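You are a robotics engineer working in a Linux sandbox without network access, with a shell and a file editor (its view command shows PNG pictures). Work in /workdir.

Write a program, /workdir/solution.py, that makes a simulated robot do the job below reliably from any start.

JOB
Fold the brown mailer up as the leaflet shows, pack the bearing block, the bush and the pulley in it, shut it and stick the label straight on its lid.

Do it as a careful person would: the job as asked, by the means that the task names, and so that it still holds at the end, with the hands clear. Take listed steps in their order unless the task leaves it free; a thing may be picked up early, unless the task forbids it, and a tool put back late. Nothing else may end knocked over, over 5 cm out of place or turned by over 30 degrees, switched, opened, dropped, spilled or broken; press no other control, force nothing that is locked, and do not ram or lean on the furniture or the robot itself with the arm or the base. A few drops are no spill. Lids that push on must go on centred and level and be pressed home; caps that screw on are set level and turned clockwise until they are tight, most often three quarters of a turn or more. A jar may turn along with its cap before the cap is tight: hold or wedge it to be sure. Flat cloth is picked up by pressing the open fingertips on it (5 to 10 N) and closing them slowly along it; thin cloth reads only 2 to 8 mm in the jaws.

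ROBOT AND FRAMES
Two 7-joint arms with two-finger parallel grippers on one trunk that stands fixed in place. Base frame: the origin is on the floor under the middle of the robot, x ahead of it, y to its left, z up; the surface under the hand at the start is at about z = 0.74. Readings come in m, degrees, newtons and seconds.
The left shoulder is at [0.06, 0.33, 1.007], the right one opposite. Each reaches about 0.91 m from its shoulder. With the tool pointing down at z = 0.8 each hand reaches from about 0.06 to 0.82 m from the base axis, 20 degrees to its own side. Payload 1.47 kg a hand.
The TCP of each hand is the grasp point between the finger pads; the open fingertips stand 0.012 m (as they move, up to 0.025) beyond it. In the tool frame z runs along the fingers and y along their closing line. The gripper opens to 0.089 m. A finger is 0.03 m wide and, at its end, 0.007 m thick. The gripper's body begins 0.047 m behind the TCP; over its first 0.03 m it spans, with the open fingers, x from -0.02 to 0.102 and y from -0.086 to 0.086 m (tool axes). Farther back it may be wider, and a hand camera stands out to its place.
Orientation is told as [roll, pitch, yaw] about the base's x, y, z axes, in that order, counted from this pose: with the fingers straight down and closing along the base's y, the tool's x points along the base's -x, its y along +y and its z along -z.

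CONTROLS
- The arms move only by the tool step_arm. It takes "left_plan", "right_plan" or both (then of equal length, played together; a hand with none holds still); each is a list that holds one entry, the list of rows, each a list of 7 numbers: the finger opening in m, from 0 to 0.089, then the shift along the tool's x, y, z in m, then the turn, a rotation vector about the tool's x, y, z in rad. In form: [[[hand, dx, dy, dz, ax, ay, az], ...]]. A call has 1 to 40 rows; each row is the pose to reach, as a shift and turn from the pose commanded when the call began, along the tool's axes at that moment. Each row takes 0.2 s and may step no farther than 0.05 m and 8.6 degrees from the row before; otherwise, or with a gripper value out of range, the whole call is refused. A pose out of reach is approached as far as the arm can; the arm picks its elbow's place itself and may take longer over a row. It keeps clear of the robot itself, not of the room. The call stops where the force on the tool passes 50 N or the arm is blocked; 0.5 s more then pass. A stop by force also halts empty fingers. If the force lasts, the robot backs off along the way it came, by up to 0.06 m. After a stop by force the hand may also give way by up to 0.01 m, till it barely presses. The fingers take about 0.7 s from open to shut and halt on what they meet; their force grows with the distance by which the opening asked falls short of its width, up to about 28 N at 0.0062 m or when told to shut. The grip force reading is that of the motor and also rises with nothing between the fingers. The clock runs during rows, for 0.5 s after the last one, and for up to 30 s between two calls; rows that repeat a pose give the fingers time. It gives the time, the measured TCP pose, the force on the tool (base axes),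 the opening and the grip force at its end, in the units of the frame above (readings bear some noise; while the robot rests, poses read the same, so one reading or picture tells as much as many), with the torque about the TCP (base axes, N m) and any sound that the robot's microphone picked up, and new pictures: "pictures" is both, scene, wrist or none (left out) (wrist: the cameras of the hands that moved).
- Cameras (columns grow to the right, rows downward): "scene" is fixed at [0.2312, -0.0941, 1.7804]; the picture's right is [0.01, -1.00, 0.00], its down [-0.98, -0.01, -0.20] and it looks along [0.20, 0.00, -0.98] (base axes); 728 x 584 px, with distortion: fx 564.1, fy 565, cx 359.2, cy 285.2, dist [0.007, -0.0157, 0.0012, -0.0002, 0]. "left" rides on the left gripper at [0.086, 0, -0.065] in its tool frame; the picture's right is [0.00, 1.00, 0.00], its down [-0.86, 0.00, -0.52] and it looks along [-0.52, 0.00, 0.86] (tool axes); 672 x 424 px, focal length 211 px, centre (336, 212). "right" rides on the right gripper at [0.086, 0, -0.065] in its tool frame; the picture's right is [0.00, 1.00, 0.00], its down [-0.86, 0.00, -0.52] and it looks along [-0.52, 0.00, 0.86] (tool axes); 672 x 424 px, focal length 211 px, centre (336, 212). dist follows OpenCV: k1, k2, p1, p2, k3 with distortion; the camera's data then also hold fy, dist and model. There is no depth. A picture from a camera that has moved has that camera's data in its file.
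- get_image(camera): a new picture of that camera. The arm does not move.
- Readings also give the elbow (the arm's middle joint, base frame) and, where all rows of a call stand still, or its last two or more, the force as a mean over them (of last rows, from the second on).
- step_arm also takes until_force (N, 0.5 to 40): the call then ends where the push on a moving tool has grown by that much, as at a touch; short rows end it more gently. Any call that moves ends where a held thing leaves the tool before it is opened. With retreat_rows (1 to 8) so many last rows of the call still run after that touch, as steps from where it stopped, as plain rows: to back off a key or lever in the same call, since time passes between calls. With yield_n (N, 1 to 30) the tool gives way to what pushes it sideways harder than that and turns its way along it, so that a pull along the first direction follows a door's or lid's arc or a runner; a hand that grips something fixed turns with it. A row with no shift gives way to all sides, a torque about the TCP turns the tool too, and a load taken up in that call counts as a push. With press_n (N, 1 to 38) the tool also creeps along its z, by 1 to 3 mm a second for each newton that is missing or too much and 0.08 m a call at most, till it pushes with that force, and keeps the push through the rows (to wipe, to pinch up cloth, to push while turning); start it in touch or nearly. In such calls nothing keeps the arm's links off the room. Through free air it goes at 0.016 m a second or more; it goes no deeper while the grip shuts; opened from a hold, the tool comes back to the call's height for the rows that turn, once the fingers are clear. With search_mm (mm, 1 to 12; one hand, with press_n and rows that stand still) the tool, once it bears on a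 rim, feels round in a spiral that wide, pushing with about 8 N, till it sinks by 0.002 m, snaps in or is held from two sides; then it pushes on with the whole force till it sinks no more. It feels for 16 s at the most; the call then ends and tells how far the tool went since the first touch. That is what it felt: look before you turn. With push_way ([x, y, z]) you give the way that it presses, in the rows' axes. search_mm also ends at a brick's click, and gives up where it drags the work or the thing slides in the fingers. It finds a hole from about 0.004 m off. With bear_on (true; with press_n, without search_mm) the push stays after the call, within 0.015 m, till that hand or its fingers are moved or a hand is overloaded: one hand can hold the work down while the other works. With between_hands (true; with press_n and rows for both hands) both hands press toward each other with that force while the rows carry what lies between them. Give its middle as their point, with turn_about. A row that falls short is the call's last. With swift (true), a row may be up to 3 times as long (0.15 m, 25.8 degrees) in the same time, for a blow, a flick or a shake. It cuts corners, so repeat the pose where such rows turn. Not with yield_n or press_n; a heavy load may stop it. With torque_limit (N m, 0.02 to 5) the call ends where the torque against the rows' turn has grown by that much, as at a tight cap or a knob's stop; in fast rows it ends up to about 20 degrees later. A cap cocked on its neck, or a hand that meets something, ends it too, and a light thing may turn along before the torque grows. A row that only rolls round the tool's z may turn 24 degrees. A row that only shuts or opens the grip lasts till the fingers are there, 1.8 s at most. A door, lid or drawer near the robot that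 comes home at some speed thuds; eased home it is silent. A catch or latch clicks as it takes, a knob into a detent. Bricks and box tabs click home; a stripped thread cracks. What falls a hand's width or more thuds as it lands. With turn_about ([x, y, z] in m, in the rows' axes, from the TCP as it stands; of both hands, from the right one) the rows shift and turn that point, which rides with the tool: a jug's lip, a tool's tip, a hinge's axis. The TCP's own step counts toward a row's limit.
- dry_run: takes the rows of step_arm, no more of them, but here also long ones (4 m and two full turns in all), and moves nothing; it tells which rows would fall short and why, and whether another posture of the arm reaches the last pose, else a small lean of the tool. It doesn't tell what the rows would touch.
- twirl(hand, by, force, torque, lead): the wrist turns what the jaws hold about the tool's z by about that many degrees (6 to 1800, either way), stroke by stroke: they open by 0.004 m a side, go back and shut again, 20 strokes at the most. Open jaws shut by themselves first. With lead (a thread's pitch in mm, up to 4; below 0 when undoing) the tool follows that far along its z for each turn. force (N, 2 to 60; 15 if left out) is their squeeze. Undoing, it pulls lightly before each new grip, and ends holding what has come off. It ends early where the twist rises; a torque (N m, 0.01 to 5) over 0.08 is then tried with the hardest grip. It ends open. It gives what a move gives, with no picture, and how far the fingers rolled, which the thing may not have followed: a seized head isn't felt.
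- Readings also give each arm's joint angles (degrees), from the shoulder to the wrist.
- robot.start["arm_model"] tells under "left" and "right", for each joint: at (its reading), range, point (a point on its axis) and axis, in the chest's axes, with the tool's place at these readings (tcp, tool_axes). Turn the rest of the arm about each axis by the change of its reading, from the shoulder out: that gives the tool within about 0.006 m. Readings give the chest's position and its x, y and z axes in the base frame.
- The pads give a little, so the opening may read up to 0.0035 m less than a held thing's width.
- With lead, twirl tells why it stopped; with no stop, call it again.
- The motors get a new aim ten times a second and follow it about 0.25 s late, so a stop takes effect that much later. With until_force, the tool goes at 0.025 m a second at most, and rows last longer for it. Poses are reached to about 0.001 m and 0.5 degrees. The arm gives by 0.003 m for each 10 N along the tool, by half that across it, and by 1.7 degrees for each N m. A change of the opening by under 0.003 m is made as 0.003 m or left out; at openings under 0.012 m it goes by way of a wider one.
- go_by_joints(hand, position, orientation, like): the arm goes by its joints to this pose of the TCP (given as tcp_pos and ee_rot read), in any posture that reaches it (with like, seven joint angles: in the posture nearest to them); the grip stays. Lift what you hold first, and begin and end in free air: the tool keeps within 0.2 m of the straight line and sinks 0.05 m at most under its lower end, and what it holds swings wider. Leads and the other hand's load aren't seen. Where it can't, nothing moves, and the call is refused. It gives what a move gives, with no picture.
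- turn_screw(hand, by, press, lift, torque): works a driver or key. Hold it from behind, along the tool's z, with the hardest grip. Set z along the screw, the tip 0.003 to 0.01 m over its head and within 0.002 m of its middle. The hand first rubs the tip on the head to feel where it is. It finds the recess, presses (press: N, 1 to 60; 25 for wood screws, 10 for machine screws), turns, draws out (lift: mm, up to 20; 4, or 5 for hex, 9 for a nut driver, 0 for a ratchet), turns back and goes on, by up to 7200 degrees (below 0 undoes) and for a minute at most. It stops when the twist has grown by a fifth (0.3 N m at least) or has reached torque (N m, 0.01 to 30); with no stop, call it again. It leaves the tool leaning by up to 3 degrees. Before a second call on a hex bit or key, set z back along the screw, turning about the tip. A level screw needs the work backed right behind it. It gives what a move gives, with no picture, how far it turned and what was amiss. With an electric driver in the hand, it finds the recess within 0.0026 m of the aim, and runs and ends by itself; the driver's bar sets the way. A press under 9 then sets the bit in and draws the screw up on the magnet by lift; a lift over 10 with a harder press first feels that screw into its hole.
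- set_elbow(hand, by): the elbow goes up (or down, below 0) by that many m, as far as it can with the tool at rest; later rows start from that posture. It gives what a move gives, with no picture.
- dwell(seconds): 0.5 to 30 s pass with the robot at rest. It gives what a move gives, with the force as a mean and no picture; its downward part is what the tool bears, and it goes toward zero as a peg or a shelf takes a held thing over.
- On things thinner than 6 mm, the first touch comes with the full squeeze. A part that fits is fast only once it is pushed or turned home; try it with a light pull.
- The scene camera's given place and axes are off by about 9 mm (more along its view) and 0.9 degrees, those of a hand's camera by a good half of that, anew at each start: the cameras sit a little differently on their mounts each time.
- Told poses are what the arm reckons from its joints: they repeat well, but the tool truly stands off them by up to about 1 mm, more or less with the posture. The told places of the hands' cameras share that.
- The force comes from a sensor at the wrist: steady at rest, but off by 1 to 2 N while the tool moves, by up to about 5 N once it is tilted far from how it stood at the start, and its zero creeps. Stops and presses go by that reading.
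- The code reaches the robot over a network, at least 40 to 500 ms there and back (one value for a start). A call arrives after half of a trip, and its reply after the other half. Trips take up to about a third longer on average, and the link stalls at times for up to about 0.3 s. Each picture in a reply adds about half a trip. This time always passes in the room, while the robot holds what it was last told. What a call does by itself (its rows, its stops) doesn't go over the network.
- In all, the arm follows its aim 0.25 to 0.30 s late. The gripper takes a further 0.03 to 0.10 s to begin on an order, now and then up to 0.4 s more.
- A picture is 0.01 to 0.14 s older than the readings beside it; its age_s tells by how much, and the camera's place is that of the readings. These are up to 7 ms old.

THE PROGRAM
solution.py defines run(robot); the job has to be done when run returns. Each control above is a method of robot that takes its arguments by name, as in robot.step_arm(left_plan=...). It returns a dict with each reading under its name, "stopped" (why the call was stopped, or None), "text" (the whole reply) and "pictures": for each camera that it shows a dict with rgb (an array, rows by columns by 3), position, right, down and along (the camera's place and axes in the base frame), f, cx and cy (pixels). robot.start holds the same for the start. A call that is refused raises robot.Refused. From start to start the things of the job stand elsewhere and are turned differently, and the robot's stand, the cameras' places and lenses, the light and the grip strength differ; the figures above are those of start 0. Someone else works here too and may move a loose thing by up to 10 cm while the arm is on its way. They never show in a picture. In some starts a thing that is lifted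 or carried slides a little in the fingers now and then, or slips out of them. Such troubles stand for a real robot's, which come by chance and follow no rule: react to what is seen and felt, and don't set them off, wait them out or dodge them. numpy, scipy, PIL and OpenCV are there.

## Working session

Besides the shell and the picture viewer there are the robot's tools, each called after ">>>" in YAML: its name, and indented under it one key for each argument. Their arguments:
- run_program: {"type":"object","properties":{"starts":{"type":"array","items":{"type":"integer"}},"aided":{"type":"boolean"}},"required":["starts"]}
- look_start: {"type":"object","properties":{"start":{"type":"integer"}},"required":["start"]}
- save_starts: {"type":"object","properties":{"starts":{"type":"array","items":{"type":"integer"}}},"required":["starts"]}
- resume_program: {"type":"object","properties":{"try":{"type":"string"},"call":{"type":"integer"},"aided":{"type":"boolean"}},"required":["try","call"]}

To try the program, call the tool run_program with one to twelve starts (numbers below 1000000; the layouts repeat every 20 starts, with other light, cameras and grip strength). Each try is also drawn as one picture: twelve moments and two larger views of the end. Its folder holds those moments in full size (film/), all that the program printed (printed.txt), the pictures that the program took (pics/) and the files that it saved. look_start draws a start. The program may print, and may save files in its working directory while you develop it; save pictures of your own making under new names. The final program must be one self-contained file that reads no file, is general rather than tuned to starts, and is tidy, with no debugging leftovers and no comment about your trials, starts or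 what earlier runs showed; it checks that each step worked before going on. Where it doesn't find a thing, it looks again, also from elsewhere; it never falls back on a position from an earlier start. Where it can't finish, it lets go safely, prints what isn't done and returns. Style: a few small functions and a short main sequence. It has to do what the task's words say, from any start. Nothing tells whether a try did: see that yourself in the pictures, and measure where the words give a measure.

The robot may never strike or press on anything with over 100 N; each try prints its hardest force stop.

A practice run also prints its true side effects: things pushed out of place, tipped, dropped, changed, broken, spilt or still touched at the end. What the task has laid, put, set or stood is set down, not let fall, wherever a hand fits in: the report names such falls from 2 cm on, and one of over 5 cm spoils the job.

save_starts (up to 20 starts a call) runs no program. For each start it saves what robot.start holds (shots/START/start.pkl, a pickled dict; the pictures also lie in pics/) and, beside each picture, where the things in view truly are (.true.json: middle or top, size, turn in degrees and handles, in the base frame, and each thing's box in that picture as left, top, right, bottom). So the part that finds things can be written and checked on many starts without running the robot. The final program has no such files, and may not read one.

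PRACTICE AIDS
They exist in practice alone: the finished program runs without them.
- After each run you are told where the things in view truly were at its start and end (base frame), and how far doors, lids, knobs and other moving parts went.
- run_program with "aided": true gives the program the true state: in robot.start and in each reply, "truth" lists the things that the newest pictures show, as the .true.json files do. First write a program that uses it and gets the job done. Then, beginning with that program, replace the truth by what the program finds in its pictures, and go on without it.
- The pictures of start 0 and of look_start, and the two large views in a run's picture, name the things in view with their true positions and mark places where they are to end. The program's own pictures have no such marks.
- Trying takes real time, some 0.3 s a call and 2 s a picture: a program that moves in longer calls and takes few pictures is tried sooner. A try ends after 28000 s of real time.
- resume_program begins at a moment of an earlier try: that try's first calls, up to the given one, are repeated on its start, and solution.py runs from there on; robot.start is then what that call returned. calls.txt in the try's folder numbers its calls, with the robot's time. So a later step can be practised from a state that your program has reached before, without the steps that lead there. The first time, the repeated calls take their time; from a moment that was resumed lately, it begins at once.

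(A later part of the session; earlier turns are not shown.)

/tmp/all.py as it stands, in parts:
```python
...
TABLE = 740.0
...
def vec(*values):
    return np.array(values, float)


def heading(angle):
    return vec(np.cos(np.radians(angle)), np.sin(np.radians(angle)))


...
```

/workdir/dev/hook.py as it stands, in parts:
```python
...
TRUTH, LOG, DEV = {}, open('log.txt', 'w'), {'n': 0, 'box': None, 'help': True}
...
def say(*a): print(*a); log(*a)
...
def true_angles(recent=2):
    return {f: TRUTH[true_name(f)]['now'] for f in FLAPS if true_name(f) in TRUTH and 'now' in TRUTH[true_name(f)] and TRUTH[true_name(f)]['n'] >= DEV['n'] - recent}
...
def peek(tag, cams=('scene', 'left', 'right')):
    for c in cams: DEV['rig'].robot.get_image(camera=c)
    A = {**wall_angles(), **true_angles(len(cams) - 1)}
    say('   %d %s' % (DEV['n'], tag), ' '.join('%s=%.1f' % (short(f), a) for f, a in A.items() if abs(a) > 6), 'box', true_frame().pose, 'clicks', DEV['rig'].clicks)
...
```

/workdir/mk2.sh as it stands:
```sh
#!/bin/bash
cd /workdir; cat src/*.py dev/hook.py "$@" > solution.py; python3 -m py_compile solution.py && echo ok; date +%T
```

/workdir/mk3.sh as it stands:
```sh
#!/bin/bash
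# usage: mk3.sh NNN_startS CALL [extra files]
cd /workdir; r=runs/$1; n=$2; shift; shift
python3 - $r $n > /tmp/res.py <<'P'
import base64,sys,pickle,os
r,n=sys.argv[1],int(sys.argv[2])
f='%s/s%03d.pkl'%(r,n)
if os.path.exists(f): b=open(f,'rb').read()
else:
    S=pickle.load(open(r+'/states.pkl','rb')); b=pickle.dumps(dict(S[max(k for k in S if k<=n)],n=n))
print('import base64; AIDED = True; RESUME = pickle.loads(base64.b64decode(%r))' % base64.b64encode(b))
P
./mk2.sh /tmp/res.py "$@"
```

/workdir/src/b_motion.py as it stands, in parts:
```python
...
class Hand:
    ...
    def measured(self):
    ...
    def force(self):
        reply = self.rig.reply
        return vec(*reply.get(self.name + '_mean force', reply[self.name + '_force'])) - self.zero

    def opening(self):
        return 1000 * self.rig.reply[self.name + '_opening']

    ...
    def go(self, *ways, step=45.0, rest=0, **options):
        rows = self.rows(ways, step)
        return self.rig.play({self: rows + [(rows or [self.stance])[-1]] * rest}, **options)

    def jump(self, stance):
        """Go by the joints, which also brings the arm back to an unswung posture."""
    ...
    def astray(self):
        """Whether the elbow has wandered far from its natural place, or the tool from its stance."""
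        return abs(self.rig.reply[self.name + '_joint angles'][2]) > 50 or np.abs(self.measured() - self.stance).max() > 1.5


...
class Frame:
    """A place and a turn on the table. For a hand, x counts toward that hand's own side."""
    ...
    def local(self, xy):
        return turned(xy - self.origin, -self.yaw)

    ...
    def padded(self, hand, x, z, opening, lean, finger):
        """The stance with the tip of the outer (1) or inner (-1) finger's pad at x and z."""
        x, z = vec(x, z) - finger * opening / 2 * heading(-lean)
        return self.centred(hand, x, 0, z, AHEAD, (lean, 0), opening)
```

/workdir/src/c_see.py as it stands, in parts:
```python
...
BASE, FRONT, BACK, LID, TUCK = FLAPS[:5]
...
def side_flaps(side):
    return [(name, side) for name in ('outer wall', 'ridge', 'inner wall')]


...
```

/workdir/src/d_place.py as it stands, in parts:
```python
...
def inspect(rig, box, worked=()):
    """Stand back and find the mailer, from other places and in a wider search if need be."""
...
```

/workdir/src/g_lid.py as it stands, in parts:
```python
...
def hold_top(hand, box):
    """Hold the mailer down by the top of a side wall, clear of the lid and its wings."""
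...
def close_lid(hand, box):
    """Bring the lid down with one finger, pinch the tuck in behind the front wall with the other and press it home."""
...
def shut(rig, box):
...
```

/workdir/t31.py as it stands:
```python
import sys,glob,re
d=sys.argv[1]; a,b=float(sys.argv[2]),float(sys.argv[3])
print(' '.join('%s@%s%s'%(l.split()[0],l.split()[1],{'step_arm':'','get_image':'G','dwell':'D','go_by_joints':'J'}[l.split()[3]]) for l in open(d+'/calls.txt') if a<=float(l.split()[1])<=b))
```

>>> resume_program:
  try: "152_start69"
  call: 358
  aided: true

```text
start 69: the program ran to its end; ended at 942 s after 35 calls; force stops 0; side effects: none; picture: runs/155_start69/film.png
truly, at the start (base frame, m): brown mailer middle [0.481, -0.018, 0.741], turned 7.0 degrees; bearing block middle [0.335, 0.265, 0.748], turned -49.0 degrees; brown mailer inside top [0.48, -0.014, 0.743], turned 7.0 degrees; bush middle [0.349, 0.419, 0.748], turned -90.0 degrees; pulley middle [0.576, 0.288, 0.748], turned -41.0 degrees; label middle [0.31, -0.226, 0.815], turned -118.0 degrees; brown mailer front wall middle [0.491, -0.102, 0.741], turned to 0.0 degrees (shut 90.0, open 0.0); brown mailer left front ear middle [0.373, -0.115, 0.741], turned to -0.0 degrees (shut 90.0, open 0.0); brown mailer left outer wall middle [0.352, -0.033, 0.741], turned to -0.0 degrees (shut 90.0, open 0.0); label feeder middle [0.354, -0.25, 0.777], turned -118.0 degrees; brown mailer left wall top middle [0.317, -0.037, 0.741], turned to 0.0 degrees (shut 90.0, open 0.0); brown mailer tuck flap middle [0.451, 0.23, 0.741], turned to -0.0 degrees (shut 90.0, open 0.0); brown mailer right front ear middle [0.609, -0.087, 0.741], turned to -0.0 degrees (shut 90.0, open 0.0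); brown mailer back wall middle [0.47, 0.067, 0.741], turned to -0.0 degrees (shut 90.0, open 0.0); brown mailer left back ear middle [0.353, 0.052, 0.741], turned to 0.0 degrees (shut 90.0, open 0.0); brown mailer right outer wall middle [0.61, -0.002, 0.741], turned to -0.0 degrees (shut 90.0, open 0.0)
truly, at the end (base frame, m): label middle [0.31, -0.226, 0.815], turned -118.0 degrees; brown mailer right wall top middle [0.467, 0.26, 0.805], turned to 86.1 degrees (shut 90.0, open 0.0); brown mailer left wall top middle [0.474, 0.069, 0.805], turned to 85.1 degrees (shut 90.0, open 0.0); brown mailer right outer wall middle [0.466, 0.263, 0.773], turned to 89.6 degrees (shut 90.0, open 0.0); brown mailer right lid wing middle [0.466, 0.25, 0.779], turned to 92.4 degrees (shut 90.0, open 0.0); brown mailer right inner wall middle [0.467, 0.256, 0.774], turned to 93.2 degrees (shut 90.0, open 0.0); brown mailer left outer wall middle [0.475, 0.066, 0.773], turned to 89.6 degrees (shut 90.0, open 0.0); brown mailer left lid wing middle [0.473, 0.078, 0.779], turned to 92.0 degrees (shut 90.0, open 0.0); brown mailer left inner wall middle [0.474, 0.073, 0.774], turned to 94.2 degrees (shut 90.0, open 0.0); brown mailer lid middle [0.47, 0.164, 0.802], turned to 91.1 degrees (shut 90.0, open 0.0); brown mailer front wall middle [0.525, 0.167, 0.773], turned to 89.2 degrees (shut 90.0, open 0.0); brown mailer tuck flap middle [0.522, 0.167, 0.772], turned to 88.5 degrees (shut 90.0, open 0.0); brown mailer back wall middle [0.417, 0.162, 0.773], turned to 91.2 degrees (shut 90.0, open 0.0); label feeder middle [0.354, -0.25, 0.777], turned -118.0 degrees; leaflet middle [0.848, 0.0, 0.873], turned -102.0 degrees
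truly, parts that move: brown mailer front wall turns from 90 (shut) to 0 (open) degrees: 0 at the start, 0 to 89.5 on the way, 89.2 at the end; brown mailer left front ear turns from 90 (shut) to 0 (open) degrees: -0 at the start, -0 to 89.5 on the way, 89.5 at the end; brown mailer left outer wall turns from 90 (shut) to 0 (open) degrees: -0 at the start, -0 to 89.6 on the way, 89.6 at the end; brown mailer left wall top turns from 90 (shut) to 0 (open) degrees: 0 at the start, 0 to 86.2 on the way, 85.1 at the end; brown mailer tuck flap turns from 90 (shut) to 0 (open) degrees: -0 at the start, -0 to 115.5 on the way, 88.5 at the end; brown mailer right front ear turns from 90 (shut) to 0 (open) degrees: -0 at the start, -0 to 89.5 on the way, 89.5 at the end; brown mailer back wall turns from 90 (shut) to 0 (open) degrees: -0 at the start, -0 to 91.2 on the way, 91.2 at the end; brown mailer left back ear turns from 90 (shut) to 0 (open) degrees: 0 at the start, 0 to 0 on the way, 0 at the end
   367 after stand_back fw=90.7 t=61.2 feL=89.5 owR=89.6 owL=89.6 rR=84.8 rL=86.6 iwR=94.5 iwL=92.7 wR=92.0 wL=92.5 box [471.  165.   92.3] clicks 2
   393 shut fw=89.2 bw=91.2 l=91.1 t=88.5 owR=89.6 owL=89.6 rR=85.1 rL=86.1 iwR=94.2 iwL=93.2 wR=92.0 wL=92.4 box [470. 164.  92.] clicks 2
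steps thelid@367 end@393
label [-384.2  173.5] yaw -30 [0.815, 0.816]
```

```bash
cd /workdir && cat > dev/x219.py <<'P'
def experiment(rig, box, parts, label, edge):
    global RESUME
    RESUME = None
    box.home = Frame(470, 163, 90)
    for hand in rig.hands:
        if hand.astray(): hand.jump(hand.stance)
    inspect(rig, box)
    peek('after knock')
    try:
        hold_top(rig.right, box)
        close_lid(rig.left, box)
    except Trouble as t: say(t)
    inspect(rig, box, [LID, TUCK])
    peek('after jam')
    shut(rig, box)
    peek('shut')
P
./mk3.sh 152_start69 358 dev/x219.py
```

```text
ok
00:59:32
```

>>> resume_program:
  try: "152_start69"
  call: 358
  aided: true

```text
start 69: the program ran to its end; ended at 947 s after 41 calls; force stops 0; side effects: none; picture: runs/156_start69/film.png
truly, at the start (base frame, m): brown mailer middle [0.481, -0.018, 0.741], turned 7.0 degrees; bearing block middle [0.335, 0.265, 0.748], turned -49.0 degrees; brown mailer inside top [0.48, -0.014, 0.743], turned 7.0 degrees; bush middle [0.349, 0.419, 0.748], turned -90.0 degrees; pulley middle [0.576, 0.288, 0.748], turned -41.0 degrees; label middle [0.31, -0.226, 0.815], turned -118.0 degrees; brown mailer front wall middle [0.491, -0.102, 0.741], turned to 0.0 degrees (shut 90.0, open 0.0); brown mailer left front ear middle [0.373, -0.115, 0.741], turned to -0.0 degrees (shut 90.0, open 0.0); brown mailer left outer wall middle [0.352, -0.033, 0.741], turned to -0.0 degrees (shut 90.0, open 0.0); label feeder middle [0.354, -0.25, 0.777], turned -118.0 degrees; brown mailer left wall top middle [0.317, -0.037, 0.741], turned to 0.0 degrees (shut 90.0, open 0.0); brown mailer tuck flap middle [0.451, 0.23, 0.741], turned to -0.0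 degrees (shut 90.0, open 0.0); brown mailer right front ear middle [0.609, -0.087, 0.741], turned to -0.0 degrees (shut 90.0, open 0.0); brown mailer back wall middle [0.47, 0.067, 0.741], turned to -0.0 degrees (shut 90.0, open 0.0); brown mailer left back ear middle [0.353, 0.052, 0.741], turned to 0.0 degrees (shut 90.0, open 0.0); brown mailer right outer wall middle [0.61, -0.002, 0.741], turned to -0.0 degrees (shut 90.0, open 0.0)
truly, at the end (base frame, m): label middle [0.31, -0.226, 0.815], turned -118.0 degrees; brown mailer left wall top middle [0.482, 0.047, 0.805], turned to 84.8 degrees (shut 90.0, open 0.0); brown mailer right wall top middle [0.453, 0.235, 0.805], turned to 86.4 degrees (shut 90.0, open 0.0); brown mailer left outer wall middle [0.483, 0.044, 0.773], turned to 89.6 degrees (shut 90.0, open 0.0); brown mailer left lid wing middle [0.48, 0.056, 0.779], turned to 92.0 degrees (shut 90.0, open 0.0); brown mailer left inner wall middle [0.482, 0.051, 0.774], turned to 94.5 degrees (shut 90.0, open 0.0); brown mailer right outer wall middle [0.453, 0.238, 0.773], turned to 89.6 degrees (shut 90.0, open 0.0); brown mailer right lid wing middle [0.453, 0.226, 0.779], turned to 92.4 degrees (shut 90.0, open 0.0); brown mailer right inner wall middle [0.454, 0.231, 0.774], turned to 93.0 degrees (shut 90.0, open 0.0); brown mailer lid middle [0.467, 0.141, 0.802], turned to 91.4 degrees (shut 90.0, open 0.0); brown mailer front wall middle [0.521, 0.149, 0.773], turned to 89.3 degrees (shut 90.0, open 0.0); brown mailer tuck flap middle [0.518, 0.149, 0.772], turned to 88.2 degrees (shut 90.0, open 0.0); brown mailer back wall middle [0.415, 0.133, 0.773], turned to 91.0 degrees (shut 90.0, open 0.0); label feeder middle [0.354, -0.25, 0.777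], turned -118.0 degrees; leaflet middle [0.848, 0.0, 0.873], turned -102.0 degrees
truly, parts that move: brown mailer front wall turns from 90 (shut) to 0 (open) degrees: 0 at the start, 0 to 89.5 on the way, 89.3 at the end; brown mailer left front ear turns from 90 (shut) to 0 (open) degrees: -0 at the start, -0 to 89.5 on the way, 89.5 at the end; brown mailer left outer wall turns from 90 (shut) to 0 (open) degrees: -0 at the start, -0 to 89.6 on the way, 89.6 at the end; brown mailer left wall top turns from 90 (shut) to 0 (open) degrees: 0 at the start, 0 to 86.1 on the way, 84.8 at the end; brown mailer tuck flap turns from 90 (shut) to 0 (open) degrees: -0 at the start, -0 to 117 on the way, 88.2 at the end; brown mailer right front ear turns from 90 (shut) to 0 (open) degrees: -0 at the start, -0 to 89.5 on the way, 89.5 at the end; brown mailer back wall turns from 90 (shut) to 0 (open) degrees: -0 at the start, -0 to 91.2 on the way, 91 at the end; brown mailer left back ear turns from 90 (shut) to 0 (open) degrees: 0 at the start, 0 to 89.5 on the way, 89.5 at the end
   365 after knock fw=89.7 bw=89.7 feR=89.5 feL=89.5 beR=89.5 owR=89.6 owL=89.6 rR=84.8 rL=86.6 iwR=94.5 wR=91.9 wL=92.6 box [469.  142.   99.2] clicks 2
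379 t=908 LOOK inspect<experiment [0.99, 0.86] BAD at [468.  141.   99.2] tilt 0 err [ 1.3 -0.9 -0.4] l=108/91 t=66/-99 rR=90/85 rL=90/86 iwR=90/94 wR=85/92 wL=84/92
   382 after jam fw=89.2 bw=91.2 l=91.1 t=88.5 owR=89.6 owL=89.6 rR=84.8 rL=86.4 iwR=94.5 iwL=92.9 wR=92.0 wL=92.4 box [468. 141.  99.] clicks 2
   399 shut fw=89.3 bw=91.0 l=91.4 t=88.2 owR=89.6 owL=89.6 rR=84.8 rL=86.4 iwR=94.5 iwL=93.0 wR=92.0 wL=92.4 box [468. 141.  99.] clicks 2
steps thelid@382 end@399
label [-337.8  213.5] yaw -37 [0.815, 0.816]
```

```bash
cd /workdir && cat > dev/x220.py <<'P'
def experiment(rig, box, parts, label, edge):
    global RESUME
    RESUME = None
    box.home = Frame(470, 163, 90)
    inspect(rig, box, [LID, TUCK])
    peek('after jam')
    shut(rig, box)
    peek('shut')
P
sed -n 372,380p runs/152_start69/calls.txt | cut -c1-150;  ./mk3.sh 152_start69 375 dev/x220.py
```

```text
372 902.4 s step_arm
373 904.0 s step_arm
374 905.6 s step_arm
375 909.0 s step_arm
376 909.4 s get_image
377 909.9 s get_image
378 915.6 s step_arm
379 916.0 s get_image
380 916.5 s get_image
ok
01:02:30
```

>>> resume_program:
  try: "152_start69"
  call: 375
  aided: true

```text
start 69: the program ran to its end; ended at 1015 s after 45 calls; force stops 0; side effects: none; picture: runs/157_start69/film.png
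truly, at the start (base frame, m): brown mailer middle [0.481, -0.018, 0.741], turned 7.0 degrees; bearing block middle [0.335, 0.265, 0.748], turned -49.0 degrees; brown mailer inside top [0.48, -0.014, 0.743], turned 7.0 degrees; bush middle [0.349, 0.419, 0.748], turned -90.0 degrees; pulley middle [0.576, 0.288, 0.748], turned -41.0 degrees; label middle [0.31, -0.226, 0.815], turned -118.0 degrees; brown mailer front wall middle [0.491, -0.102, 0.741], turned to 0.0 degrees (shut 90.0, open 0.0); brown mailer left front ear middle [0.373, -0.115, 0.741], turned to -0.0 degrees (shut 90.0, open 0.0); brown mailer left outer wall middle [0.352, -0.033, 0.741], turned to -0.0 degrees (shut 90.0, open 0.0); label feeder middle [0.354, -0.25, 0.777], turned -118.0 degrees; brown mailer left wall top middle [0.317, -0.037, 0.741], turned to 0.0 degrees (shut 90.0, open 0.0); brown mailer tuck flap middle [0.451, 0.23, 0.741], turned to -0.0 degrees (shut 90.0, open 0.0); brown mailer right front ear middle [0.609, -0.087, 0.741], turned to -0.0 degrees (shut 90.0, open 0.0); brown mailer back wall middle [0.47, 0.067, 0.741], turned to -0.0 degrees (shut 90.0, open 0.0); brown mailer left back ear middle [0.353, 0.052, 0.741], turned to 0.0 degrees (shut 90.0, open 0.0); brown mailer right outer wall middle [0.61, -0.002, 0.741], turned to -0.0 degrees (shut 90.0, open 0.0)
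truly, at the end (base frame, m): label middle [0.31, -0.226, 0.815], turned -118.0 degrees; brown mailer right wall top middle [0.47, 0.257, 0.805], turned to 85.5 degrees (shut 90.0, open 0.0); brown mailer left wall top middle [0.469, 0.067, 0.805], turned to 84.6 degrees (shut 90.0, open 0.0); brown mailer right outer wall middle [0.47, 0.26, 0.773], turned to 89.6 degrees (shut 90.0, open 0.0); brown mailer right lid wing middle [0.469, 0.248, 0.78], turned to 91.7 degrees (shut 90.0, open 0.0); brown mailer right inner wall middle [0.47, 0.253, 0.774], turned to 93.8 degrees (shut 90.0, open 0.0); brown mailer left outer wall middle [0.469, 0.063, 0.773], turned to 89.6 degrees (shut 90.0, open 0.0); brown mailer left lid wing middle [0.468, 0.076, 0.78], turned to 91.9 degrees (shut 90.0, open 0.0); brown mailer left inner wall middle [0.469, 0.07, 0.774], turned to 94.7 degrees (shut 90.0, open 0.0); brown mailer lid middle [0.469, 0.162, 0.803], turned to 90.6 degrees (shut 90.0, open 0.0); brown mailer front wall middle [0.524, 0.161, 0.773], turned to 89.2 degrees (shut 90.0, open 0.0); brown mailer back wall middle [0.416, 0.162, 0.773], turned to 91.2 degrees (shut 90.0, open 0.0); label feeder middle [0.354, -0.25, 0.777], turned -118.0 degrees; leaflet middle [0.848, 0.0, 0.873], turned -102.0 degrees
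truly, parts that move: brown mailer front wall turns from 90 (shut) to 0 (open) degrees: 0 at the start, 0 to 89.6 on the way, 89.2 at the end; brown mailer left front ear turns from 90 (shut) to 0 (open) degrees: -0 at the start, -0 to 90.2 on the way, 89.5 at the end; brown mailer left outer wall turns from 90 (shut) to 0 (open) degrees: -0 at the start, -0 to 90.4 on the way, 89.6 at the end; brown mailer left wall top turns from 90 (shut) to 0 (open) degrees: 0 at the start, 0 to 85.7 on the way, 84.6 at the end; brown mailer tuck flap turns from 90 (shut) to 0 (open) degrees: -0 at the start, -0 to 117.7 on the way, 89 at the end; brown mailer right front ear turns from 90 (shut) to 0 (open) degrees: -0 at the start, -0 to 90 on the way, 89.5 at the end; brown mailer back wall turns from 90 (shut) to 0 (open) degrees: -0 at the start, -0 to 91.2 on the way, 91.2 at the end; brown mailer left back ear turns from 90 (shut) to 0 (open) degrees: 0 at the start, 0 to 0 on the way, 0 at the end
   386 after jam fw=89.6 bw=89.2 t=91.6 feL=89.5 owL=89.6 rL=85.8 iwL=93.5 wR=92.1 wL=91.8 box [452.  312.   91.7] clicks 2
   420 shut fw=89.2 bw=91.2 l=90.6 owR=89.6 owL=89.6 rR=84.6 rL=85.5 iwR=94.7 iwL=93.8 wR=91.9 wL=91.7 box [469. 162.  90.] clicks 2
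steps thelid@386 end@420
label [-388.  159.] yaw -28 [0.815, 0.816]
```

```bash
cd /workdir && cat src/*.py > solution.py && python3 -m py_compile solution.py && (python3 -m pyflakes solution.py 2>/dev/null || true) && wc solution.py && cp -r src old/src12
```

```text
 1431  8454 66071 solution.py
```

>>> run_program:
  starts: [84,85,89,71,72,74]

```text
start 84: the program ran to its end; ended at 861 s after 441 calls; force stops 0; side effects: none; picture: runs/158_start84/film.png
truly, at the start (base frame, m): brown mailer middle [0.404, 0.135, 0.741], turned -104.0 degrees; bearing block middle [0.618, 0.259, 0.748], turned -12.0 degrees; brown mailer inside top [0.407, 0.134, 0.743], turned -104.0 degrees; bush middle [0.514, 0.471, 0.748], turned -173.0 degrees; pulley middle [0.353, 0.366, 0.748], turned 162.0 degrees; label middle [0.559, -0.231, 0.815], turned -73.0 degrees; brown mailer left inner wall middle [0.451, 0.328, 0.741], turned to 0.0 degrees (shut 90.0, open 0.0); brown mailer left wall top middle [0.443, 0.295, 0.741], turned to 0.0 degrees (shut 90.0, open 0.0); brown mailer right back ear middle [0.457, -0.001, 0.741], turned to 0.0 degrees (shut 90.0, open 0.0); brown mailer left outer wall middle [0.434, 0.261, 0.741], turned to -0.0 degrees (shut 90.0, open 0.0); brown mailer left front ear middle [0.35, 0.27, 0.741], turned to -0.0 degrees (shut 90.0, open 0.0); brown mailer right lid wing middle [0.542, -0.013, 0.741], turned to 0.0 degrees (shut 90.0, open 0.0); brown mailer right outer wall middle [0.373, 0.008, 0.741], turned to -0.0 degrees (shut 90.0, open 0.0); brown mailer right wall top middle [0.364, -0.026, 0.741], turned to 0.0 degrees (shut 90.0, open 0.0); brown mailer back wall middle [0.487, 0.114, 0.741],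 turned to -0.0 degrees (shut 90.0, open 0.0); brown mailer right inner wall middle [0.356, -0.059, 0.741], turned to 0.0 degrees (shut 90.0, open 0.0)
truly, at the end (base frame, m): label middle [0.468, 0.183, 0.804], turned -90.0 degrees; brown mailer right wall top middle [0.465, 0.262, 0.805], turned to 86.3 degrees (shut 90.0, open 0.0); brown mailer left wall top middle [0.47, 0.071, 0.805], turned to 85.7 degrees (shut 90.0, open 0.0); brown mailer right outer wall middle [0.465, 0.265, 0.773], turned to 89.6 degrees (shut 90.0, open 0.0); brown mailer right lid wing middle [0.465, 0.253, 0.779], turned to 91.2 degrees (shut 90.0, open 0.0); brown mailer right inner wall middle [0.466, 0.258, 0.774], turned to 93.1 degrees (shut 90.0, open 0.0); brown mailer left outer wall middle [0.47, 0.068, 0.773], turned to 89.6 degrees (shut 90.0, open 0.0); brown mailer left lid wing middle [0.469, 0.08, 0.779], turned to 90.8 degrees (shut 90.0, open 0.0); brown mailer left inner wall middle [0.47, 0.075, 0.774], turned to 93.6 degrees (shut 90.0, open 0.0); brown mailer lid middle [0.467, 0.166, 0.802], turned to 91.3 degrees (shut 90.0, open 0.0); brown mailer front wall middle [0.522, 0.168, 0.773], turned to 89.2 degrees (shut 90.0, open 0.0); brown mailer back wall middle [0.414, 0.165, 0.773], turned to 91.2 degrees (shut 90.0, open 0.0); label feeder middle [0.607, -0.217, 0.777], turned -73.0 degrees
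truly, parts that move: brown mailer left inner wall turns from 90 (shut) to 0 (open) degrees: 0 at the start, 0 to 134.5 on the way, 93.6 at the end; brown mailer left wall top turns from 90 (shut) to 0 (open) degrees: 0 at the start, -0.6 to 87.4 on the way, 85.7 at the end; brown mailer right back ear turns from 90 (shut) to 0 (open) degrees: 0 at the start, -17 to 164 on the way, 89.5 at the end; brown mailer left outer wall turns from 90 (shut) to 0 (open) degrees: -0 at the start, -0.1 to 90.4 on the way, 89.6 at the end; brown mailer left front ear turns from 90 (shut) to 0 (open) degrees: -0 at the start, -7.4 to 162.8 on the way, 89.5 at the end; brown mailer right lid wing turns from 90 (shut) to 0 (open) degrees: 0 at the start, 0 to 172 on the way, 91.2 at the end; brown mailer right outer wall turns from 90 (shut) to 0 (open) degrees: -0 at the start, -0.1 to 90.4 on the way, 89.6 at the end; brown mailer right wall top turns from 90 (shut) to 0 (open) degrees: 0 at the start, -0.4 to 90.7 on the way, 86.3 at the end
The mailer is folded, packed, shut and labelled.

start 85: the program ran to its end; ended at 886 s after 449 calls; force stops 0; side effects: none; picture: runs/158_start85/film.png
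truly, at the start (base frame, m): brown mailer middle [0.485, -0.012, 0.741], turned -73.0 degrees; bearing block middle [0.387, 0.309, 0.748], turned -117.0 degrees; brown mailer inside top [0.489, -0.011, 0.743], turned -73.0 degrees; bush middle [0.554, 0.287, 0.748], turned 137.0 degrees; pulley middle [0.643, 0.234, 0.748], turned -88.0 degrees; label middle [0.573, -0.361, 0.815], turned -52.0 degrees; brown mailer right front ear middle [0.439, -0.15, 0.741], turned to -0.0 degrees (shut 90.0, open 0.0); brown mailer right outer wall middle [0.523, -0.137, 0.741], turned to -0.0 degrees (shut 90.0, open 0.0); brown mailer right wall top middle [0.533, -0.17, 0.741], turned to 0.0 degrees (shut 90.0, open 0.0); brown mailer right inner wall middle [0.543, -0.203, 0.741], turned to 0.0 degrees (shut 90.0, open 0.0); brown mailer front wall middle [0.403, -0.037, 0.741], turned to 0.0 degrees (shut 90.0, open 0.0); brown mailer left inner wall middle [0.427, 0.178, 0.741], turned to 0.0 degrees (shut 90.0, open 0.0); brown mailer left wall top middle [0.437, 0.145, 0.741], turned to 0.0 degrees (shut 90.0, open 0.0); brown mailer left outer wall middle [0.447, 0.112, 0.741], turned to -0.0 degrees (shut 90.0, open 0.0); brown mailer right back ear middle [0.6, -0.102, 0.741], turned to 0.0 degrees (shut 90.0, open 0.0); brown mailer left front ear middle [0.37, 0.077, 0.741], turned to -0.0 degrees (shut 90.0, open 0.0)
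truly, at the end (base frame, m): label middle [0.469, 0.087, 0.804], turned -89.0 degrees; brown mailer left wall top middle [0.472, -0.026, 0.805], turned to 85.8 degrees (shut 90.0, open 0.0); brown mailer right wall top middle [0.467, 0.165, 0.805], turned to 86.5 degrees (shut 90.0, open 0.0); brown mailer left outer wall middle [0.472, -0.029, 0.773], turned to 89.6 degrees (shut 90.0, open 0.0); brown mailer right outer wall middle [0.466, 0.168, 0.773], turned to 89.6 degrees (shut 90.0, open 0.0); brown mailer left lid wing middle [0.47, -0.017, 0.779], turned to 90.9 degrees (shut 90.0, open 0.0); brown mailer right lid wing middle [0.466, 0.156, 0.779], turned to 91.9 degrees (shut 90.0, open 0.0); brown mailer left inner wall middle [0.471, -0.022, 0.774], turned to 93.6 degrees (shut 90.0, open 0.0); brown mailer right inner wall middle [0.467, 0.161, 0.774], turned to 92.8 degrees (shut 90.0, open 0.0); brown mailer lid middle [0.469, 0.07, 0.802], turned to 91.3 degrees (shut 90.0, open 0.0); brown mailer front wall middle [0.523, 0.071, 0.773], turned to 89.2 degrees (shut 90.0, open 0.0); brown mailer back wall middle [0.416, 0.068, 0.773], turned to 91.2 degrees (shut 90.0, open 0.0); label feeder middle [0.612, -0.33, 0.777], turned -52.0 degrees; leaflet middle [0.931, -0.093, 0.873], turned -87.0 degrees
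truly, parts that move: brown mailer right front ear turns from 90 (shut) to 0 (open) degrees: -0 at the start, -6.7 to 163.4 on the way, 89.5 at the end; brown mailer right outer wall turns from 90 (shut) to 0 (open) degrees: -0 at the start, -0 to 90.4 on the way, 89.6 at the end; brown mailer right wall top turns from 90 (shut) to 0 (open) degrees: 0 at the start, -1 to 91.2 on the way, 86.5 at the end; brown mailer right inner wall turns from 90 (shut) to 0 (open) degrees: 0 at the start, -0.4 to 129.9 on the way, 92.8 at the end; brown mailer front wall turns from 90 (shut) to 0 (open) degrees: 0 at the start, 0 to 139.7 on the way, 89.2 at the end; brown mailer left inner wall turns from 90 (shut) to 0 (open) degrees: 0 at the start, 0 to 130.8 on the way, 93.6 at the end; brown mailer left wall top turns from 90 (shut) to 0 (open) degrees: 0 at the start, -0.5 to 87.2 on the way, 85.8 at the end; brown mailer left outer wall turns from 90 (shut) to 0 (open) degrees: -0 at the start, -0.8 to 90.4 on the way, 89.6 at the end
lock a side wall: the side flap slid out from under the fingers
The mailer is folded, packed, shut and labelled.

start 89: the program ran to its end; ended at 946 s after 422 calls; force stops 0; side effects: none; picture: runs/158_start89/film.png
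truly, at the start (base frame, m): brown mailer middle [0.481, -0.018, 0.741], turned 7.0 degrees; bearing block middle [0.335, 0.265, 0.748], turned -49.0 degrees; brown mailer inside top [0.48, -0.014, 0.743], turned 7.0 degrees; bush middle [0.349, 0.419, 0.748], turned -90.0 degrees; pulley middle [0.576, 0.288, 0.748], turned -41.0 degrees; label middle [0.31, -0.226, 0.815], turned -118.0 degrees; brown mailer front wall middle [0.491, -0.102, 0.741], turned to 0.0 degrees (shut 90.0, open 0.0); brown mailer left front ear middle [0.373, -0.115, 0.741], turned to -0.0 degrees (shut 90.0, open 0.0); brown mailer left outer wall middle [0.352, -0.033, 0.741], turned to -0.0 degrees (shut 90.0, open 0.0); label feeder middle [0.354, -0.25, 0.777], turned -118.0 degrees; brown mailer left wall top middle [0.317, -0.037, 0.741], turned to 0.0 degrees (shut 90.0, open 0.0); brown mailer back wall middle [0.47, 0.067, 0.741], turned to -0.0 degrees (shut 90.0, open 0.0); brown mailer right front ear middle [0.609, -0.087, 0.741], turned to -0.0 degrees (shut 90.0, open 0.0); brown mailer left back ear middle [0.353, 0.052, 0.741], turned to 0.0 degrees (shut 90.0, open 0.0); brown mailer right outer wall middle [0.61, -0.002, 0.741], turned to -0.0 degrees (shut 90.0, open 0.0); brown mailer left inner wall middle [0.283, -0.041, 0.741], turned to 0.0 degrees (shut 90.0, open 0.0)
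truly, at the end (base frame, m): label middle [0.461, 0.181, 0.804], turned -88.0 degrees; brown mailer right wall top middle [0.457, 0.258, 0.805], turned to 85.8 degrees (shut 90.0, open 0.0); brown mailer left wall top middle [0.465, 0.068, 0.805], turned to 90.4 degrees (shut 90.0, open 0.0); brown mailer right outer wall middle [0.457, 0.262, 0.773], turned to 89.6 degrees (shut 90.0, open 0.0); brown mailer right lid wing middle [0.456, 0.25, 0.779], turned to 91.7 degrees (shut 90.0, open 0.0); brown mailer right inner wall middle [0.457, 0.255, 0.774], turned to 93.5 degrees (shut 90.0, open 0.0); brown mailer left outer wall middle [0.465, 0.065, 0.773], turned to 89.6 degrees (shut 90.0, open 0.0); brown mailer left lid wing middle [0.463, 0.077, 0.779], turned to 91.8 degrees (shut 90.0, open 0.0); brown mailer left inner wall middle [0.465, 0.072, 0.773], turned to 89.0 degrees (shut 90.0, open 0.0); brown mailer lid middle [0.461, 0.163, 0.802], turned to 91.3 degrees (shut 90.0, open 0.0); brown mailer front wall middle [0.515, 0.166, 0.773], turned to 89.2 degrees (shut 90.0, open 0.0); brown mailer back wall middle [0.408, 0.161, 0.773], turned to 91.2 degrees (shut 90.0, open 0.0); label feeder middle [0.354, -0.25, 0.777], turned -118.0 degrees; leaflet middle [0.848, 0.0, 0.873], turned -102.0 degrees
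truly, parts that move: brown mailer front wall turns from 90 (shut) to 0 (open) degrees: 0 at the start, 0 to 140 on the way, 89.2 at the end; brown mailer left front ear turns from 90 (shut) to 0 (open) degrees: -0 at the start, -7.5 to 162.7 on the way, 89.5 at the end; brown mailer left outer wall turns from 90 (shut) to 0 (open) degrees: -0 at the start, -0.1 to 90.1 on the way, 89.6 at the end; brown mailer left wall top turns from 90 (shut) to 0 (open) degrees: 0 at the start, -0.6 to 98.2 on the way, 90.4 at the end; brown mailer back wall turns from 90 (shut) to 0 (open) degrees: -0 at the start, -0 to 143.7 on the way, 91.2 at the end; brown mailer right front ear turns from 90 (shut) to 0 (open) degrees: -0 at the start, -1.1 to 163.5 on the way, 89.5 at the end; brown mailer left back ear turns from 90 (shut) to 0 (open) degrees: 0 at the start, -16.9 to 165 on the way, 89.5 at the end; brown mailer right outer wall turns from 90 (shut) to 0 (open) degrees: -0 at the start, -0.1 to 90.4 on the way, 89.6 at the end
The mailer is folded, packed, shut and labelled.

start 71: the program ran to its end; ended at 809 s after 413 calls; force stops 0; side effects: none; picture: runs/158_start71/film.png
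truly, at the start (base frame, m): brown mailer middle [0.422, 0.001, 0.741], turned -145.0 degrees; bearing block middle [0.544, 0.201, 0.748], turned 149.0 degrees; brown mailer inside top [0.424, -0.002, 0.743], turned -145.0 degrees; bush middle [0.281, 0.262, 0.748], turned -123.0 degrees; pulley middle [0.616, 0.336, 0.748], turned -85.0 degrees; label middle [0.469, -0.401, 0.815], turned -66.0 degrees; brown mailer back wall middle [0.471, -0.069, 0.741], turned to -0.0 degrees (shut 90.0, open 0.0); brown mailer lid middle [0.52, -0.137, 0.741], turned to -0.0 degrees (shut 90.0, open 0.0); brown mailer right back ear middle [0.374, -0.136, 0.741], turned to 0.0 degrees (shut 90.0, open 0.0); brown mailer right lid wing middle [0.43, -0.201, 0.741], turned to 0.0 degrees (shut 90.0, open 0.0); brown mailer right outer wall middle [0.316, -0.074, 0.741], turned to -0.0 degrees (shut 90.0, open 0.0); brown mailer tuck flap middle [0.566, -0.203, 0.741], turned to -0.0 degrees (shut 90.0, open 0.0); brown mailer right wall top middle [0.287, -0.094, 0.741], turned to 0.0 degrees (shut 90.0, open 0.0); brown mailer left back ear middle [0.567, 0.001, 0.741], turned to 0.0 degrees (shut 90.0, open 0.0); brown mailer left lid wing middle [0.61, -0.074, 0.741], turned to 0.0 degrees (shut 90.0, open 0.0); brown mailer right inner wall middle [0.259, -0.114, 0.741], turned to 0.0 degrees (shut 90.0, open 0.0)
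truly, at the end (base frame, m): label middle [0.468, 0.033, 0.804], turned -90.0 degrees; brown mailer left wall top middle [0.468, -0.081, 0.805], turned to 89.4 degrees (shut 90.0, open 0.0); brown mailer right wall top middle [0.467, 0.109, 0.805], turned to 86.9 degrees (shut 90.0, open 0.0); brown mailer left outer wall middle [0.468, -0.084, 0.773], turned to 89.6 degrees (shut 90.0, open 0.0); brown mailer right outer wall middle [0.467, 0.113, 0.773], turned to 89.6 degrees (shut 90.0, open 0.0); brown mailer left lid wing middle [0.467, -0.073, 0.779], turned to 91.0 degrees (shut 90.0, open 0.0); brown mailer right lid wing middle [0.466, 0.101, 0.779], turned to 91.3 degrees (shut 90.0, open 0.0); brown mailer left inner wall middle [0.468, -0.077, 0.774], turned to 90.0 degrees (shut 90.0, open 0.0); brown mailer right inner wall middle [0.467, 0.105, 0.774], turned to 92.4 degrees (shut 90.0, open 0.0); brown mailer lid middle [0.467, 0.014, 0.802], turned to 91.3 degrees (shut 90.0, open 0.0); label feeder middle [0.515, -0.381, 0.777], turned -66.0 degrees; brown mailer front wall middle [0.522, 0.014, 0.773], turned to 89.2 degrees (shut 90.0, open 0.0); brown mailer back wall middle [0.414, 0.014, 0.773], turned to 91.2 degrees (shut 90.0, open 0.0); leaflet middle [0.778, -0.035, 0.873], turned -74.0 degrees
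truly, parts that move: brown mailer back wall turns from 90 (shut) to 0 (open) degrees: -0 at the start, -0 to 142.4 on the way, 91.2 at the end; brown mailer lid turns from 90 (shut) to 0 (open) degrees: -0 at the start, -6.2 to 91.4 on the way, 91.3 at the end; brown mailer right back ear turns from 90 (shut) to 0 (open) degrees: 0 at the start, -13.1 to 163.2 on the way, 89.5 at the end; brown mailer right lid wing turns from 90 (shut) to 0 (open) degrees: 0 at the start, 0 to 172 on the way, 91.3 at the end; brown mailer right outer wall turns from 90 (shut) to 0 (open) degrees: -0 at the start, -0 to 90.4 on the way, 89.6 at the end; brown mailer tuck flap turns from 90 (shut) to 0 (open) degrees: -0 at the start, -0 to 117 on the way, 88.3 at the end; brown mailer right wall top turns from 90 (shut) to 0 (open) degrees: 0 at the start, 0 to 88.8 on the way, 86.9 at the end; brown mailer left back ear turns from 90 (shut) to 0 (open) degrees: 0 at the start, -13.1 to 164.7 on the way, 89.5 at the end
The mailer is folded, packed, shut and labelled.

start 72: the program ran to its end; ended at 1013 s after 453 calls; force stops 1, the hardest at 50 N; side effects: none; picture: runs/158_start72/film.png
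truly, at the start (base frame, m): brown mailer middle [0.482, -0.031, 0.741], turned -120.0 degrees; bearing block middle [0.622, 0.339, 0.748], turned 115.0 degrees; brown mailer inside top [0.485, -0.033, 0.743], turned -120.0 degrees; bush middle [0.578, 0.216, 0.748], turned 62.0 degrees; pulley middle [0.433, 0.304, 0.748], turned -125.0 degrees; label middle [0.448, -0.394, 0.815], turned -55.0 degrees; brown mailer right outer wall middle [0.417, -0.144, 0.741], turned to -0.0 degrees (shut 90.0, open 0.0); brown mailer right back ear middle [0.496, -0.176, 0.741], turned to 0.0 degrees (shut 90.0, open 0.0); brown mailer right wall top middle [0.4, -0.174, 0.741], turned to 0.0 degrees (shut 90.0, open 0.0); brown mailer right front ear middle [0.35, -0.092, 0.741], turned to -0.0 degrees (shut 90.0, open 0.0); brown mailer back wall middle [0.556, -0.074, 0.741], turned to -0.0 degrees (shut 90.0, open 0.0); brown mailer front wall middle [0.408, 0.011, 0.741], turned to 0.0 degrees (shut 90.0, open 0.0); brown mailer right inner wall middle [0.383, -0.204, 0.741], turned to 0.0 degrees (shut 90.0, open 0.0); brown mailer right lid wing middle [0.574, -0.211, 0.741], turned to 0.0 degrees (shut 90.0, open 0.0); brown mailer left front ear middle [0.468, 0.114, 0.741], turned to -0.0 degrees (shut 90.0, open 0.0); brown mailer lid middle [0.629, -0.115, 0.741], turned to -0.0 degrees (shut 90.0, open 0.0)
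truly, at the end (base frame, m): label middle [0.469, 0.063, 0.804], turned -89.0 degrees; brown mailer left wall top middle [0.469, -0.052, 0.805], turned to 86.1 degrees (shut 90.0, open 0.0); brown mailer right wall top middle [0.468, 0.139, 0.805], turned to 85.0 degrees (shut 90.0, open 0.0); brown mailer left outer wall middle [0.469, -0.055, 0.773], turned to 89.6 degrees (shut 90.0, open 0.0); brown mailer right outer wall middle [0.468, 0.142, 0.773], turned to 89.6 degrees (shut 90.0, open 0.0); brown mailer left lid wing middle [0.468, -0.043, 0.779], turned to 91.7 degrees (shut 90.0, open 0.0); brown mailer left inner wall middle [0.469, -0.048, 0.774], turned to 93.3 degrees (shut 90.0, open 0.0); brown mailer right lid wing middle [0.467, 0.129, 0.779], turned to 92.2 degrees (shut 90.0, open 0.0); brown mailer right inner wall middle [0.468, 0.135, 0.774], turned to 94.3 degrees (shut 90.0, open 0.0); brown mailer lid middle [0.468, 0.043, 0.802], turned to 91.4 degrees (shut 90.0, open 0.0); label feeder middle [0.489, -0.365, 0.777], turned -55.0 degrees; brown mailer front wall middle [0.523, 0.044, 0.773], turned to 89.3 degrees (shut 90.0, open 0.0); brown mailer back wall middle [0.415, 0.043, 0.773], turned to 91.1 degrees (shut 90.0, open 0.0)
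truly, parts that move: brown mailer right outer wall turns from 90 (shut) to 0 (open) degrees: -0 at the start, -0.9 to 90.4 on the way, 89.6 at the end; brown mailer right back ear turns from 90 (shut) to 0 (open) degrees: 0 at the start, -17 to 162.5 on the way, 89.5 at the end; brown mailer right wall top turns from 90 (shut) to 0 (open) degrees: 0 at the start, 0 to 90.5 on the way, 85 at the end; brown mailer right front ear turns from 90 (shut) to 0 (open) degrees: -0 at the start, -1 to 163.2 on the way, 89.5 at the end; brown mailer back wall turns from 90 (shut) to 0 (open) degrees: -0 at the start, -0 to 143.7 on the way, 91.1 at the end; brown mailer front wall turns from 90 (shut) to 0 (open) degrees: 0 at the start, 0 to 139.5 on the way, 89.3 at the end; brown mailer right inner wall turns from 90 (shut) to 0 (open) degrees: 0 at the start, 0 to 131.2 on the way, 94.3 at the end; brown mailer right lid wing turns from 90 (shut) to 0 (open) degrees: 0 at the start, 0 to 172 on the way, 92.2 at the end
lock a side wall: the side flap slid out from under the fingers
lock a side wall: the arm was stopped: stopped in row 6 (right hand): the force on the tool passed its limit at 50 N (the readings are from after the stop); the commanded pose is now the measured one
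The mailer is folded, packed, shut and labelled.

start 74: the program ran to its end; ended at 798 s after 406 calls; force stops 0; side effects: none; picture: runs/158_start74/film.png
truly, at the start (base frame, m): brown mailer middle [0.552, 0.094, 0.741], turned -175.0 degrees; bearing block middle [0.454, 0.525, 0.748], turned 24.0 degrees; brown mailer inside top [0.552, 0.09, 0.743], turned -175.0 degrees; bush middle [0.461, 0.366, 0.748], turned -88.0 degrees; pulley middle [0.339, 0.305, 0.748], turned 75.0 degrees; label middle [0.389, -0.309, 0.815], turned -108.0 degrees; brown mailer right back ear middle [0.44, 0.001, 0.742], turned to 0.0 degrees (shut 90.0, open 0.0); brown mailer right lid wing middle [0.455, -0.084, 0.742], turned to 0.0 degrees (shut 90.0, open 0.0); brown mailer back wall middle [0.559, 0.008, 0.741], turned to -0.0 degrees (shut 90.0, open 0.0); brown mailer right outer wall middle [0.422, 0.084, 0.741], turned to -0.0 degrees (shut 90.0, open 0.0); brown mailer lid middle [0.565, -0.075, 0.741], turned to 0.0 degrees (shut 90.0, open 0.0); brown mailer right wall top middle [0.388, 0.081, 0.741], turned to -0.0 degrees (shut 90.0, open 0.0); brown mailer right inner wall middle [0.353, 0.078, 0.741], turned to 0.0 degrees (shut 90.0, open 0.0); brown mailer tuck flap middle [0.572, -0.155, 0.741], turned to -0.0 degrees (shut 90.0, open 0.0); brown mailer right front ear middle [0.427, 0.168, 0.742], turned to 0.0 degrees (shut 90.0, open 0.0); brown mailer front wall middle [0.545, 0.179, 0.741], turned to -0.0 degrees (shut 90.0, open 0.0)
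truly, at the end (base frame, m): label middle [0.466, 0.088, 0.804], turned -88.0 degrees; brown mailer left wall top middle [0.47, -0.024, 0.805], turned to 86.7 degrees (shut 90.0, open 0.0); brown mailer right wall top middle [0.464, 0.166, 0.805], turned to 86.1 degrees (shut 90.0, open 0.0); brown mailer left outer wall middle [0.471, -0.028, 0.773], turned to 89.6 degrees (shut 90.0, open 0.0); brown mailer right outer wall middle [0.463, 0.169, 0.773], turned to 89.6 degrees (shut 90.0, open 0.0); brown mailer left lid wing middle [0.469, -0.016, 0.779], turned to 90.8 degrees (shut 90.0, open 0.0); brown mailer right lid wing middle [0.463, 0.157, 0.779], turned to 90.9 degrees (shut 90.0, open 0.0); brown mailer left inner wall middle [0.47, -0.02, 0.774], turned to 92.6 degrees (shut 90.0, open 0.0); brown mailer right inner wall middle [0.464, 0.162, 0.774], turned to 93.2 degrees (shut 90.0, open 0.0); brown mailer lid middle [0.467, 0.071, 0.802], turned to 91.3 degrees (shut 90.0, open 0.0); label feeder middle [0.437, -0.325, 0.777], turned -108.0 degrees; brown mailer front wall middle [0.521, 0.073, 0.773], turned to 89.2 degrees (shut 90.0, open 0.0); brown mailer back wall middle [0.414, 0.069, 0.773], turned to 91.2 degrees (shut 90.0, open 0.0); leaflet middle [0.879, -0.007, 0.873], turned -91.0 degrees
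truly, parts that move: brown mailer right back ear turns from 90 (shut) to 0 (open) degrees: 0 at the start, -20.2 to 163.5 on the way, 89.5 at the end; brown mailer right lid wing turns from 90 (shut) to 0 (open) degrees: 0 at the start, 0 to 172 on the way, 90.9 at the end; brown mailer back wall turns from 90 (shut) to 0 (open) degrees: -0 at the start, -0 to 144.9 on the way, 91.2 at the end; brown mailer right outer wall turns from 90 (shut) to 0 (open) degrees: -0 at the start, -0.1 to 90.4 on the way, 89.6 at the end; brown mailer lid turns from 90 (shut) to 0 (open) degrees: 0 at the start, -7.6 to 91.4 on the way, 91.3 at the end; brown mailer right wall top turns from 90 (shut) to 0 (open) degrees: -0 at the start, -0.4 to 90.1 on the way, 86.1 at the end; brown mailer right inner wall turns from 90 (shut) to 0 (open) degrees: 0 at the start, -0.4 to 130.6 on the way, 93.2 at the end; brown mailer tuck flap turns from 90 (shut) to 0 (open) degrees: -0 at the start, -0 to 114.7 on the way, 88.3 at the end
The mailer is folded, packed, shut and labelled.
```

```bash
cd /workdir && cat > dev/x221.py <<'P'
def shape(tag, hand):
    rig = DEV['rig']
    rig.robot.get_image(camera='scene'); rig.robot.get_image(camera=hand.name)
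    A = true_angles(1); a, b, c = [A.get(f, np.nan) for f in side_flaps(hand.side)]
    p1 = vec(98.3, 1.5) + 63.1 * heading(a); p = p1 + 6.9 * heading(a + b) + 61.2 * heading(a + b + c)
    m = hand.measured(); box = DEV['box']
    say('%d %s angles %.0f %.0f %.0f top %s tip %s hand %.1f %.1f op %.1f F %s' % (DEV['n'], tag, a, b, c, p1, p, -hand.side * box.local(m[:2])[0], m[2] - TABLE, hand.opening(), hand.force()))
def experiment(rig, box, parts, label, edge):
    hand = rig.right
    def outer(x, z, opening=36, lean=20):
        return box.padded(hand, x, z, opening, lean, 1)
    def over(angle, opening, lean):
        return outer(*(vec(96.5, 71.3) + 47 * heading(angle)), opening, lean)
    def inner(x, z, opening, lean=0):
        return box.padded(hand, x, z, opening, lean, -1)
    shape('start', hand)
    for tag, way in (('150', over(150, 36, 25)), ('175', over(175, 36, 30)), ('shut', over(175, 0, 30)), ('upright', outer(52, 76, 0, 0)), ('half', inner(51.5, 76.5, 29, -1.5)), ('open', inner(51, 77, 58, -3)), ('55', inner(50, 55, 58))):
        hand.go(way, step=10, rest=1); shape(tag, hand)
P
./mk3.sh 152_start69 218 dev/x221.py; python3 t31.py runs/158_start72 380 620 | head -70
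```

```text
ok
01:29:02
153@380.4 154@380.8G 155@381.2G 156@384.2 157@384.5G 158@386.8 159@388.2 160@389.6 161@391.1 162@392.6 163@394.0 164@395.5 165@398.7 166@401.2 167@402.4 168@405.1 169@406.7 170@407.0G 171@410.7 172@412.8 173@414.6 174@416.0 175@417.5 176@418.9 177@421.3 178@422.6 179@424.4 180@426.2 181@432.7 182@437.6 183@440.4 184@443.8 185@445.3 186@447.9 187@450.4 188@452.1 189@453.7 190@457.9 191@459.4 192@462.2 193@463.9 194@465.7 195@467.8 196@471.4 197@471.8G 198@472.2G 199@478.1 200@480.0 201@480.3G 202@484.2 203@486.3 204@488.1 205@489.8 206@491.2 207@492.7 208@494.1 209@496.6 210@497.9 211@498.9 212@500.7 213@507.2 214@512.0 215@514.1 216@516.2 217@517.6 218@521.2 219@522.9 220@524.5J 221@526.4 222@526.7G 223@527.1G 224@533.0 225@534.8 226@535.1G 227@540.1 228@546.1 229@549.6 230@551.4 231@553.6 232@555.4 233@557.4 234@561.6 235@563.2 236@564.9J 237@566.7 238@567.0G 239@567.5G 240@573.3 241@575.1 242@575.4G 243@580.3 244@585.8 245@589.2 246@590.7 247@592.7 248@595.2 249@596.8 250@598.5 251@602.9 252@604.4 253@607.2 254@608.9 255@610.9 256@615.1 257@615.4G 258@615.9G 259@619.9
```

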